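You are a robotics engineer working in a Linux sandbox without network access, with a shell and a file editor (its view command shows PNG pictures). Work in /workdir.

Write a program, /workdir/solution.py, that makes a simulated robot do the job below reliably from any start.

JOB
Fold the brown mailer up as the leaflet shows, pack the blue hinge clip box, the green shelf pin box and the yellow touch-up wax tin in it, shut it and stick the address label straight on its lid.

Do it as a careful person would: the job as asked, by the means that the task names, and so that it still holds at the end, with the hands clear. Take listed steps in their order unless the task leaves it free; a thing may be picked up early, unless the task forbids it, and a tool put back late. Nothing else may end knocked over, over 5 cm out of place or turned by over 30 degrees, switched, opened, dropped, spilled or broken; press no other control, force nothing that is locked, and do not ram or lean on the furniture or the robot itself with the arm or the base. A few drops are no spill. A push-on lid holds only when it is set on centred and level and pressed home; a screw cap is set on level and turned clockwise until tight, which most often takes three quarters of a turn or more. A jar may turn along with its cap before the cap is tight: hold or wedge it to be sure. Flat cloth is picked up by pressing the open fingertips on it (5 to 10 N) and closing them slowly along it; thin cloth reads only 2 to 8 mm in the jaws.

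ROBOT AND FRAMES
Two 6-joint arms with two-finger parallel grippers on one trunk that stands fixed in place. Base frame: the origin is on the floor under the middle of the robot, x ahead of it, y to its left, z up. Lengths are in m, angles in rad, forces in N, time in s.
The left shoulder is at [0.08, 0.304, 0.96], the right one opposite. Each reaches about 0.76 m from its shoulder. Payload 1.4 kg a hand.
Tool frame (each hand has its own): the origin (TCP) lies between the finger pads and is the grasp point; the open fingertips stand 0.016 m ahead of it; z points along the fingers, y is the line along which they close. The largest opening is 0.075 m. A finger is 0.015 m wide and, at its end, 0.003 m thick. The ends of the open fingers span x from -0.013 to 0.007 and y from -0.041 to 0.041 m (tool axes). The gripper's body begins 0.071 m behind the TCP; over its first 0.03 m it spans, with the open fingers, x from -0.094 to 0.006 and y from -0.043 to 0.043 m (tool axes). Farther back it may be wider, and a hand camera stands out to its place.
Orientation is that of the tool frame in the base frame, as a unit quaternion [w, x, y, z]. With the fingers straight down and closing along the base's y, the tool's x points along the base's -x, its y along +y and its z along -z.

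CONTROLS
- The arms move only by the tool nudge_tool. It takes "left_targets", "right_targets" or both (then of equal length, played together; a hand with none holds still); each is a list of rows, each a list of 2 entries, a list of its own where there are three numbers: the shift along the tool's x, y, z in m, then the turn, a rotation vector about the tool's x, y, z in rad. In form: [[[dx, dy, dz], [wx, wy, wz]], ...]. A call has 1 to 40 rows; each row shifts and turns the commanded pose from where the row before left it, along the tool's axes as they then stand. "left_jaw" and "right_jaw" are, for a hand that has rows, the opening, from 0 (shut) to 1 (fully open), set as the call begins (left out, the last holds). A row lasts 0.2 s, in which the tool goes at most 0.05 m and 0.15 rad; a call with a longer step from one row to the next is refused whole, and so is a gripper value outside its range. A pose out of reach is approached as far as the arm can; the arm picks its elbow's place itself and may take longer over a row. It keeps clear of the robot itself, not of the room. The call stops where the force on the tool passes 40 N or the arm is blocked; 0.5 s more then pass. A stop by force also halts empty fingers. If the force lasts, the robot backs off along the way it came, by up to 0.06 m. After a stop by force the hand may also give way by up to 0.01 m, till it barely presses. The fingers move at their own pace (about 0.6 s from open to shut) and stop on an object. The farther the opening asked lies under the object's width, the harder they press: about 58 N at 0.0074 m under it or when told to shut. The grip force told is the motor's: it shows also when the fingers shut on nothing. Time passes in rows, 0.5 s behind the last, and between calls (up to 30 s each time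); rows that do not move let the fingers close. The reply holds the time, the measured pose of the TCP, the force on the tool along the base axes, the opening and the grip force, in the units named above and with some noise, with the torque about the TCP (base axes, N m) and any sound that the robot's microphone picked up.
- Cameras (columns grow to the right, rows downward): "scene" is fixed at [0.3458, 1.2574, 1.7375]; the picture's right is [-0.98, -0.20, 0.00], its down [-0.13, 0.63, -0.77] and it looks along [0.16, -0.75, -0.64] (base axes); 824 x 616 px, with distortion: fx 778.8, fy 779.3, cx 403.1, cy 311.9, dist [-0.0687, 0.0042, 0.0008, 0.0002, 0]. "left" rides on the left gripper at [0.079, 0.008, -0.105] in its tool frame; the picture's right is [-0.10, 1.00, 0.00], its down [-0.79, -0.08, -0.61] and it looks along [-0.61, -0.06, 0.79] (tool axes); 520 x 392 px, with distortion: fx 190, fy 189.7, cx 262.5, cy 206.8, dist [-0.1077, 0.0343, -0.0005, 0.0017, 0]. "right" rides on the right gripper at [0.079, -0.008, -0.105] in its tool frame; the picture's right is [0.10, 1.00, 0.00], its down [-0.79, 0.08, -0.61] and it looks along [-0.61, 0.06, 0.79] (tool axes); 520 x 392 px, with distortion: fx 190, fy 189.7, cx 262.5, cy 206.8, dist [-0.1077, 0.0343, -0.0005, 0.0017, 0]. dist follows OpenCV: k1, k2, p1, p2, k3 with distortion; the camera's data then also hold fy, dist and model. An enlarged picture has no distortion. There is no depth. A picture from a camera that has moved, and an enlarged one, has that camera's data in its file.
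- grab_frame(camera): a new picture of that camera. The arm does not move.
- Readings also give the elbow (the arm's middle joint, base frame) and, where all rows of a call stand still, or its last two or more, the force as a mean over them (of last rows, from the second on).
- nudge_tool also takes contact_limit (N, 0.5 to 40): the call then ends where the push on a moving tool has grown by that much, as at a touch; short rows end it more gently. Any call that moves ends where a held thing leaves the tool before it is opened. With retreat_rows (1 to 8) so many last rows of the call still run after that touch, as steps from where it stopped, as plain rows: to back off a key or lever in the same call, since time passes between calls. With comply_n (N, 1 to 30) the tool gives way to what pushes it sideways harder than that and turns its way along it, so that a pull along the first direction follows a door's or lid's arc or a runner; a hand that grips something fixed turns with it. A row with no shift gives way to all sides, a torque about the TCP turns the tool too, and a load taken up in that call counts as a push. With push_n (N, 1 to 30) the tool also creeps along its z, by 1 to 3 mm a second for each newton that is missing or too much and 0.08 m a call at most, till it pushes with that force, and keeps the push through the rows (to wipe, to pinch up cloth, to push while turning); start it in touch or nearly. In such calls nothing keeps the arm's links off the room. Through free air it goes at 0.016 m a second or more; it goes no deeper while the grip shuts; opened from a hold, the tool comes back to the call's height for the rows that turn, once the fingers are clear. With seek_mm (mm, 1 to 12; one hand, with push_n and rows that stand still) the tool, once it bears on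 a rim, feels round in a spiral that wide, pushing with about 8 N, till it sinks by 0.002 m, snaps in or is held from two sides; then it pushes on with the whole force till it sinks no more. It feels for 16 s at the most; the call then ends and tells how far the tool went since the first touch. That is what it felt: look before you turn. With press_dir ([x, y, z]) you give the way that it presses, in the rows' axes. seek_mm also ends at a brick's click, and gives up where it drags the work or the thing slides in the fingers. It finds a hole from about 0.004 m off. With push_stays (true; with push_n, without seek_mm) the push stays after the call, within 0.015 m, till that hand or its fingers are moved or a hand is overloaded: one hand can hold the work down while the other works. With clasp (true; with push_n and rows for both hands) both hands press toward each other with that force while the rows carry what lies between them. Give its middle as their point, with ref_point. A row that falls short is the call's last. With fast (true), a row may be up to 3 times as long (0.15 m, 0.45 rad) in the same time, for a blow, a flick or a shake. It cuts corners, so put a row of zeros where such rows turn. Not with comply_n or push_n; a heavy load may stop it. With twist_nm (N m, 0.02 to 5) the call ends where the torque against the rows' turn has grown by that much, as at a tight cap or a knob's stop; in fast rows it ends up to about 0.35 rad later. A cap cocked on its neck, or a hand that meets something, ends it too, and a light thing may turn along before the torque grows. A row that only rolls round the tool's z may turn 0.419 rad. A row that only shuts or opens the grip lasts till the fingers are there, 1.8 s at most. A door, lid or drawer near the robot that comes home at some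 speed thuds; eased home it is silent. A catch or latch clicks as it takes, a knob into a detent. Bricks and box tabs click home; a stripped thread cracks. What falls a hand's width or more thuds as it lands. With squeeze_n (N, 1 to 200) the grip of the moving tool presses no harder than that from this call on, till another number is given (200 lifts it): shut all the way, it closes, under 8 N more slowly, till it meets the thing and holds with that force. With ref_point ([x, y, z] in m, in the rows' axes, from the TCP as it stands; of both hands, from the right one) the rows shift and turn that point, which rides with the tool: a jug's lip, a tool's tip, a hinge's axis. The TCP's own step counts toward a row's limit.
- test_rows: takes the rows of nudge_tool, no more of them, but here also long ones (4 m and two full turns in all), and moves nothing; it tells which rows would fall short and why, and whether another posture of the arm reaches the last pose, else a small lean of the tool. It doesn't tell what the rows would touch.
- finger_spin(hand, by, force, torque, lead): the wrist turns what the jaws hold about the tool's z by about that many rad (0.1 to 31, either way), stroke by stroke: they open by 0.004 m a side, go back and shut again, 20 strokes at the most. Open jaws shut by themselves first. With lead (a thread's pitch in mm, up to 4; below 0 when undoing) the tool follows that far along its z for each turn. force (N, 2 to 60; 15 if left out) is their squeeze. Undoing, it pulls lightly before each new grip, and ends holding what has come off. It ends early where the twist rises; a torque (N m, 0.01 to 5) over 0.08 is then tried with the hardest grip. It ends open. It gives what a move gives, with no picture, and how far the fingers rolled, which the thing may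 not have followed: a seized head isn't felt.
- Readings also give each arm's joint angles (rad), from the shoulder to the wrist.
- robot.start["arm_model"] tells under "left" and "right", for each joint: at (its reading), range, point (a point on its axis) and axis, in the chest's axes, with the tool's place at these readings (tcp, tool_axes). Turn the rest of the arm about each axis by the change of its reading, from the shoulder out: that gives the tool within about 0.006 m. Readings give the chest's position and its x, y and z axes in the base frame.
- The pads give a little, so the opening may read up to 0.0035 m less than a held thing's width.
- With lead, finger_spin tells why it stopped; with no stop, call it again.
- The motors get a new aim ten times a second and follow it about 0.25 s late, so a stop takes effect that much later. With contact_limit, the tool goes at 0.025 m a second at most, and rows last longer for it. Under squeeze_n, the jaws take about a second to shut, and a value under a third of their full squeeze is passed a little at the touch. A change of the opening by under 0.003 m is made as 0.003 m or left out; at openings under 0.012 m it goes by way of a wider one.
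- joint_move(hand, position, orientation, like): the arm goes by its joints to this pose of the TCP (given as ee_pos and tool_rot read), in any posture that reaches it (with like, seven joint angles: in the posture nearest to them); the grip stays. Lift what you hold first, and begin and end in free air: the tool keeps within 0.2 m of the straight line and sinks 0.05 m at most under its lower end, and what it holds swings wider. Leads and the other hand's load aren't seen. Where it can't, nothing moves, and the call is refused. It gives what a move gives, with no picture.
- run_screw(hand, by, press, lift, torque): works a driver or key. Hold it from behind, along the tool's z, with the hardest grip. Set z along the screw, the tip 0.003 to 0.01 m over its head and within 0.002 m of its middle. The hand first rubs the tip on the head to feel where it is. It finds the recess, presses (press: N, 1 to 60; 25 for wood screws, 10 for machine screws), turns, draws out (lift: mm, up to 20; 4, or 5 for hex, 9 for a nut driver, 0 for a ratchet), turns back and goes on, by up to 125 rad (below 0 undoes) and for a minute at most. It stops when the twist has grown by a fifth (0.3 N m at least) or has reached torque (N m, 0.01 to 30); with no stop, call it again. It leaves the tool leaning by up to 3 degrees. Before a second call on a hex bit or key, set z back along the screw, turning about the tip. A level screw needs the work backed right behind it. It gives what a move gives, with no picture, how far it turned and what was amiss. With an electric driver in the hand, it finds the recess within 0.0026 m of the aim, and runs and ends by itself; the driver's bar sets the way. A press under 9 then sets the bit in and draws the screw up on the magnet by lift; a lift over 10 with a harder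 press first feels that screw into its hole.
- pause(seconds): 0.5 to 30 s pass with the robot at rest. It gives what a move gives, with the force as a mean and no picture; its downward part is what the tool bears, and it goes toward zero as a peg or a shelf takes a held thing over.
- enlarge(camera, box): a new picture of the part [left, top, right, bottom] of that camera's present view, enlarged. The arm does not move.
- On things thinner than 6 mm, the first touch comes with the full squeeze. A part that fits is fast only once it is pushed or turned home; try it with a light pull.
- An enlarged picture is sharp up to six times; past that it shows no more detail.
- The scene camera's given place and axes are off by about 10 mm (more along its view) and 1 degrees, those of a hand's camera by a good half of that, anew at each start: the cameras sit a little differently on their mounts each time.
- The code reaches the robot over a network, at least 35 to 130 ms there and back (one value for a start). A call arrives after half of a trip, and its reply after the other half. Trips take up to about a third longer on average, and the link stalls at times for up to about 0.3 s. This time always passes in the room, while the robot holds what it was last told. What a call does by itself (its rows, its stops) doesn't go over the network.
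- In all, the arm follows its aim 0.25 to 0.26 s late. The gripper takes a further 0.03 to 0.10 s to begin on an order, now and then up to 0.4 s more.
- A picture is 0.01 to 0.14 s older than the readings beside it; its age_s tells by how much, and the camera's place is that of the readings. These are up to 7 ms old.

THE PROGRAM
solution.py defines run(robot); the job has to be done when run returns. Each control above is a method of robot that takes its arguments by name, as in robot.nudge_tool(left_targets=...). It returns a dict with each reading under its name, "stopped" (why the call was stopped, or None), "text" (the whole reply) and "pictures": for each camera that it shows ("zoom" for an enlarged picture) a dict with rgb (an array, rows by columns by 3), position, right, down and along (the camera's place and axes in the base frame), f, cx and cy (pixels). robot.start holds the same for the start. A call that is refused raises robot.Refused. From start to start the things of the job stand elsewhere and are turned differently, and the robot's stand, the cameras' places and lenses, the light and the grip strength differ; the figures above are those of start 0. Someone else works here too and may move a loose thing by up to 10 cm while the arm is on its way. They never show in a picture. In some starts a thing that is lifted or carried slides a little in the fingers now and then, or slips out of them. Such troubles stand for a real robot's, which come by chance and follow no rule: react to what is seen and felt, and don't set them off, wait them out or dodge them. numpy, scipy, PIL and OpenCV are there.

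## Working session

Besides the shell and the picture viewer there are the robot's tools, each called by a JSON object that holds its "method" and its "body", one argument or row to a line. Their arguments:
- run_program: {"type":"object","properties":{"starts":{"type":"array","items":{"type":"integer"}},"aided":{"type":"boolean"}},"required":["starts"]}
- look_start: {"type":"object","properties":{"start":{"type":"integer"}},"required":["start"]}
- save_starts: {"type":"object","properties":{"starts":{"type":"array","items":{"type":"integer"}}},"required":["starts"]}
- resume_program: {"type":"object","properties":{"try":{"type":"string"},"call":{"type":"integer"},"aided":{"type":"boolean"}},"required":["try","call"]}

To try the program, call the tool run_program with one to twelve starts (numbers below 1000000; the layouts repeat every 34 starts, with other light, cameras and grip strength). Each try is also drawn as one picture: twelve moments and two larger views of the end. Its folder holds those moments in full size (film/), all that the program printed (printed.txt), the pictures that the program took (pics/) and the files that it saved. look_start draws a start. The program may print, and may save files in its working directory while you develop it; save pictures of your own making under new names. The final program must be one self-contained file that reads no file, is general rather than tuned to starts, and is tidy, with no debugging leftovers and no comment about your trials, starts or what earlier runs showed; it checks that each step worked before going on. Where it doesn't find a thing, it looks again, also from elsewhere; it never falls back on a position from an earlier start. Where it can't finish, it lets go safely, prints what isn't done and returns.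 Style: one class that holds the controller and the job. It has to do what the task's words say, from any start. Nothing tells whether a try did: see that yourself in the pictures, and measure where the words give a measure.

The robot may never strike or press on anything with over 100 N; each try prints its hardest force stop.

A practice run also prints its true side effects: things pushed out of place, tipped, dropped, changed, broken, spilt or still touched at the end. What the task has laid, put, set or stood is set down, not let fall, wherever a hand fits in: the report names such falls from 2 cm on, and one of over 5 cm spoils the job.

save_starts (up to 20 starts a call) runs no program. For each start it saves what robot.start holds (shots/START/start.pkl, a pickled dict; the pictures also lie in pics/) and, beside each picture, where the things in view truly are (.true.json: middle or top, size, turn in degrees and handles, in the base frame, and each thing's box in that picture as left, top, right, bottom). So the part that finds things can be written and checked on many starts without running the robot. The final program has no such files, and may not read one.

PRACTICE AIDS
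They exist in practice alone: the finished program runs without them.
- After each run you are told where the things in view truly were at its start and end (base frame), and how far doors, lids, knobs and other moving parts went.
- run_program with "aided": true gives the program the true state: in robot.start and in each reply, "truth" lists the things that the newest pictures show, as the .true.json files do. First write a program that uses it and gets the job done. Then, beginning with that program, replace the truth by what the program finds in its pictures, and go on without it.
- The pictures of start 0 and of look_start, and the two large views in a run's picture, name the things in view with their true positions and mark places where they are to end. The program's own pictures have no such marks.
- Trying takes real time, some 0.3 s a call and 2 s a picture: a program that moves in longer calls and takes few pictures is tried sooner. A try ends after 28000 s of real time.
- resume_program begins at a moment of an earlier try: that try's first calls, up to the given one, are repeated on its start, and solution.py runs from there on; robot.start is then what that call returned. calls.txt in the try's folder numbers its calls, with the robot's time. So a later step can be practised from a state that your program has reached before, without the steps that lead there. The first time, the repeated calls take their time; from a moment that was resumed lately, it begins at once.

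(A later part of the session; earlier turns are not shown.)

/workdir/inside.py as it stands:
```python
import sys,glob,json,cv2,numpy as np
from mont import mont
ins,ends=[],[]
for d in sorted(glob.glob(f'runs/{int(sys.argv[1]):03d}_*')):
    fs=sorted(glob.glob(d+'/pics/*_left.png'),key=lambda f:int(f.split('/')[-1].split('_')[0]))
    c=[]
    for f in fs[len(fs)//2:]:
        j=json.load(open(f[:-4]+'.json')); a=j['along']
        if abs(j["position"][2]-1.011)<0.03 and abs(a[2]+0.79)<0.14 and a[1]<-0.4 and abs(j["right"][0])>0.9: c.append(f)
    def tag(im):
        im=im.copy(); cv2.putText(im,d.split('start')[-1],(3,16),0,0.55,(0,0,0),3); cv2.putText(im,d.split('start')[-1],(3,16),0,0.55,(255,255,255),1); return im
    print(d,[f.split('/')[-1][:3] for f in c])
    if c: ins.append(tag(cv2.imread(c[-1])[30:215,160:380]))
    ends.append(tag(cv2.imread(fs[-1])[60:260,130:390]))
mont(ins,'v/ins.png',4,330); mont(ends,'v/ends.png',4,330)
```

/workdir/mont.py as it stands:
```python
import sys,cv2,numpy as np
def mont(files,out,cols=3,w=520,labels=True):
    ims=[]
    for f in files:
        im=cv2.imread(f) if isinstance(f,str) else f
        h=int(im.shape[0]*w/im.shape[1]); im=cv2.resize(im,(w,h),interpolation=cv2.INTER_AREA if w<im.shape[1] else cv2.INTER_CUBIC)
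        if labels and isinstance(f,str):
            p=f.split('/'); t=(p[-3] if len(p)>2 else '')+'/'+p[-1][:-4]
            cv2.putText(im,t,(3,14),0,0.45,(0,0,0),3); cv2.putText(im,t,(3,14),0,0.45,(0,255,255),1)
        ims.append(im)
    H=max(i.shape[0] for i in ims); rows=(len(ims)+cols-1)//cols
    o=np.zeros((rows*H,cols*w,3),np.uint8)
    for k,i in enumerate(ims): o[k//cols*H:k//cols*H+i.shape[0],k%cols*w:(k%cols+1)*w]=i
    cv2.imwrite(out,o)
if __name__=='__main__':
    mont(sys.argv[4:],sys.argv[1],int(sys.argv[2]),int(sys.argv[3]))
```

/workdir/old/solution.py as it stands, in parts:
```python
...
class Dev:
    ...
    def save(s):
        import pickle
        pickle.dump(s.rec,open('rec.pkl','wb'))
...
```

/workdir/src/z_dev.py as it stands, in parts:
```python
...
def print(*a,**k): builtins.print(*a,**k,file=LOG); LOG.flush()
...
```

```bash
cd /workdir && cmp solution.py final_v2.py && echo same && python3 inside.py 100 && ls -la v/ins.png v/ends.png && wc -l solution.py
```

```text
same
runs/100_start126 ['491', '525', '557']
runs/100_start127 ['486', '548', '580']
runs/100_start128 ['425', '455', '490']
runs/100_start129 ['520', '548', '577']
runs/100_start130 ['447', '477', '508']
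runs/100_start131 ['538', '571', '601']
runs/100_start132 ['440', '470', '501']
runs/100_start133 ['439', '470', '526']
runs/100_start134 ['456', '485', '512']
runs/100_start135 ['447', '482', '512']
runs/100_start153 ['490', '539', '580']
runs/100_start156 ['506', '568', '599']
-rw-r--r-- 1 agent agent 1341201 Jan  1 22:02 v/ends.png
-rw-r--r-- 1 agent agent 1464746 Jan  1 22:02 v/ins.png
2265 solution.py
```

View /workdir/v/ins.png

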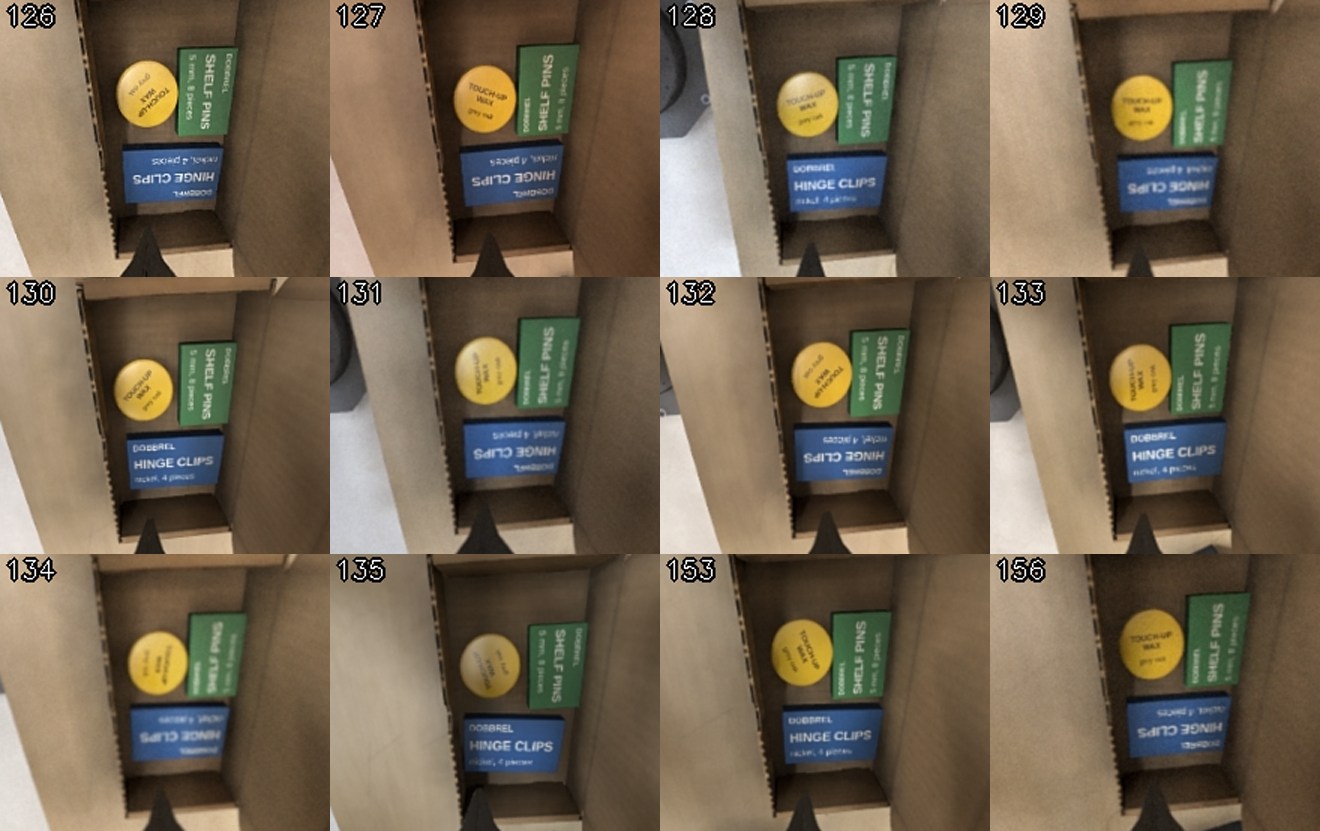

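View /workdir/v/ends.png

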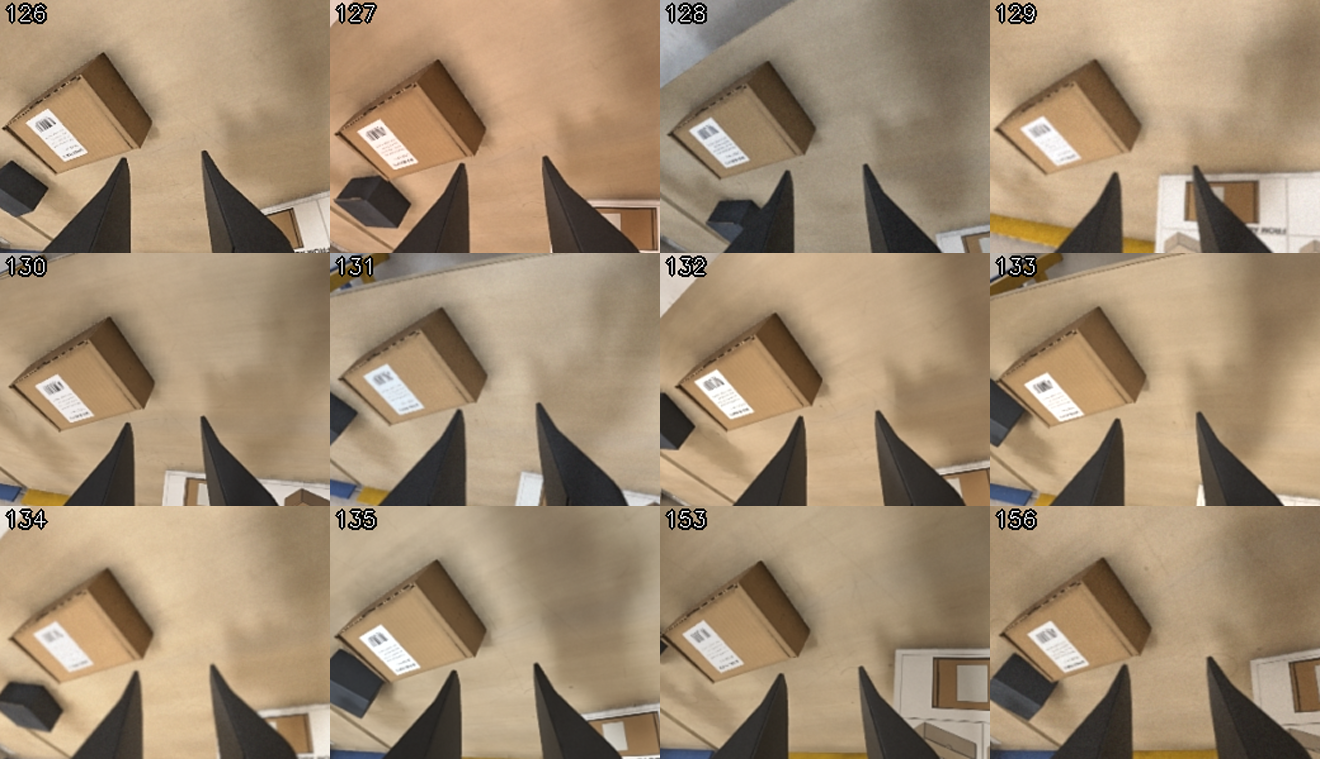

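```bash
cd /workdir && python3 - <<'E'
import numpy as np
D={122:((.457,-.012,-89),(.459,-.093),(.452,.104)),126:((.456,-.027,-87),(.464,-.111),(.454,.086)),127:((.446,-.038,-90),(.449,-.113),(.446,.084)),128:((.44,-.022,-86),(.449,-.1),(.435,.097)),129:((.457,-.02,-69),(.484,-.098),(.415,.086)),130:((.452,-.034,-74),(.472,-.113),(.418,.077)),131:((.464,-.031,-73),(.49,-.109),(.429,.079)),132:((.425,-.042,-91),(.431,-.115),(.43,.082)),133:((.474,-.005,-74),(.487,-.08),(.429,.108)),134:((.447,-.022,-89),(.451,-.109),(.447,.088)),135:((.454,.078,-86),(.455,.004),(.44,.201)),153:((.448,-.025,-86),(.454,-.102),(.442,.095)),156:((.461,-.006,-89),(.458,-.089),(.454,.108))}
for k,(l,r,lf) in D.items():
    r=np.array(r);lf=np.array(lf);c=(r+lf)/2;X=(r-lf)/np.linalg.norm(r-lf);Y=np.array([-X[1],X[0]])
    d=np.array(l[:2])-c
    print(k,'X %.0f Y %.0f skew %.1f'%(1e3*d@X,1e3*d@Y,l[2]-np.degrees(np.arctan2(X[1],X[0]))))
E
for d in runs/099_* runs/100_*; do echo "$d: $(tail -n 1 $d/printed.txt)"; done
python3 inside.py 99; python3 - <<'E'
from PIL import Image
a=Image.open('/workdir/v/ins.png');b=Image.open('/workdir/v/ends.png')
print(a.size,b.size)
a=a.crop((0,0,330,277));b=b.crop((0,0,330,253))
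o=Image.new('RGB',(660,277));o.paste(a,(0,0));o.paste(b,(330,0));o.resize((1320,554)).save('/workdir/v/r99.png')
E
python3 -m py_compile solution.py && grep -nE "open\(|truth|pickle|imwrite|\.save\(|np\.load" solution.py; grep -nE "^(class|def) " solution.py
```

```text
122 X 18 Y 1 skew -1.0
126 X 14 Y -4 skew 0.1
127 X 23 Y -2 skew -0.9
128 X 20 Y -3 skew -0.1
129 X 16 Y 2 skew 0.4
130 X 17 Y 2 skew 0.1
131 X 17 Y -1 skew -1.0
132 X 25 Y -6 skew -1.3
133 X 23 Y 10 skew -1.1
134 X 11 Y -2 skew -0.2
135 X 25 Y 5 skew -0.4
153 X 21 Y -1 skew 0.5
156 X 16 Y 5 skew -0.2
runs/099_start122: The mailer is folded, packed, shut and labelled.
runs/100_start126: The mailer is folded, packed, shut and labelled.
runs/100_start127: The mailer is folded, packed, shut and labelled.
runs/100_start128: The mailer is folded, packed, shut and labelled.
runs/100_start129: The mailer is folded, packed, shut and labelled.
runs/100_start130: The mailer is folded, packed, shut and labelled.
runs/100_start131: The mailer is folded, packed, shut and labelled.
runs/100_start132: The mailer is folded, packed, shut and labelled.
runs/100_start133: The mailer is folded, packed, shut and labelled.
runs/100_start134: The mailer is folded, packed, shut and labelled.
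runs/100_start135: The mailer is folded, packed, shut and labelled.
runs/100_start153: The mailer is folded, packed, shut and labelled.
runs/100_start156: The mailer is folded, packed, shut and labelled.
runs/099_start122 ['544', '608', '640']
(1320, 277) (1320, 253)
37:def unit(v):
42:def cos_sin(deg):
46:def rexp(w):
50:def rlog(R):
54:def turn_z(deg):
58:def pose(R=np.eye(3), p=(0, 0, 0)):
64:def on_bench(x, y, heading):
68:def heading_of(M):
72:def wrap(deg, period=360):
76:def inverse(M):
80:def apply(M, points):
84:def nearest_rotation(A):
89:def axes(z, x):
96:def lean(toward, tilt):
102:def tip_at(p, R, point=TIP):
106:def between(A, B, s):
111:def gap(A, B):
118:def arm_model(data, chest):
127:def forward(model, q):
138:def solve_joints(model, M, q, margin=0.0):
161:def mirrored(outline):
165:def rounded(cx, cy, r, first, last, n):
169:def cut_panels():
203:def carried_by(name):
207:def panel_frames(angles):
217:def rim_pieces(step=0.012):
257:def behind_card(points, eye, frames):
277:def flat_item(name, size, tilts, berths, shove=0.0, lid=None):
299:def label_attitude(camera, skew, tilt=LABEL_TILT):
304:def laying(grip, slope, reach=0.066, up=0.0):
315:def make_view(picture):
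334:def project(view, points):
345:def in_picture(view, uv, margin=4):
349:def sample(image, uv, fill=1):
355:def level_grid(x_range, y_range, z, cell):
361:def blank_candidates(view, count=10, cell=0.005):
390:def visible_rims(view, frames):
414:def edge_strength(view, a, b, kind, side, reach):
439:def fit_mailer(views, box, angles, free=None, box_slack=(0.01, 0.05), camera_slack=(0.002, 0.006),
493:def evidence(fit):
497:def scan_crease(views, box, angles, name, span, step=2.5):
514:def measure_mailer(views, box, angles, spans, guess=(), slack=(0.008, 0.06)):
528:def search_mailer(views, box, angles):
537:def colour_inside(view, box, colour, z):
544:def locate_blank(view):
551:def climb(score, start, steps, rounds):
564:def along_outline(corners, step):
576:def colour_share(view, colour):
584:def item_layers(view, item):
590:def item_contrast(view, layers, item, place, reach):
598:def locate_item(view, item, near=None, floor=BENCH):
627:def locate_label(view, z=FEEDER[2] + BENCH):
653:def fit_label(view, guess, on_feeder):
672:def locate_leaflet(views):
702:def bench_map(views, box):
731:def outline_of(M, size):
736:def stages_of(route, count=12):
740:def distances(points, boxes, patches):
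747:def plan_places(start, label, leaflet):
781:def room_left(points, plan):
818:def scheduled(table, at):
823:class Unfinished(Exception):
827:def tries(count, done, failure):
837:class MailerJob:
2264:def run(robot):
```

View /workdir/v/r99.png

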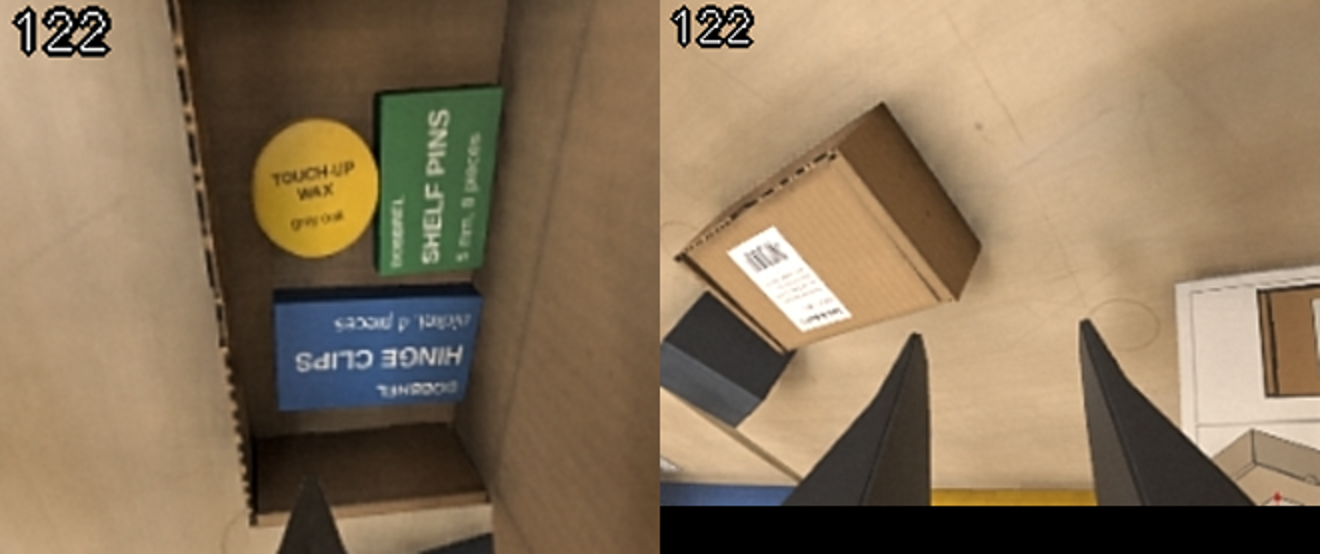

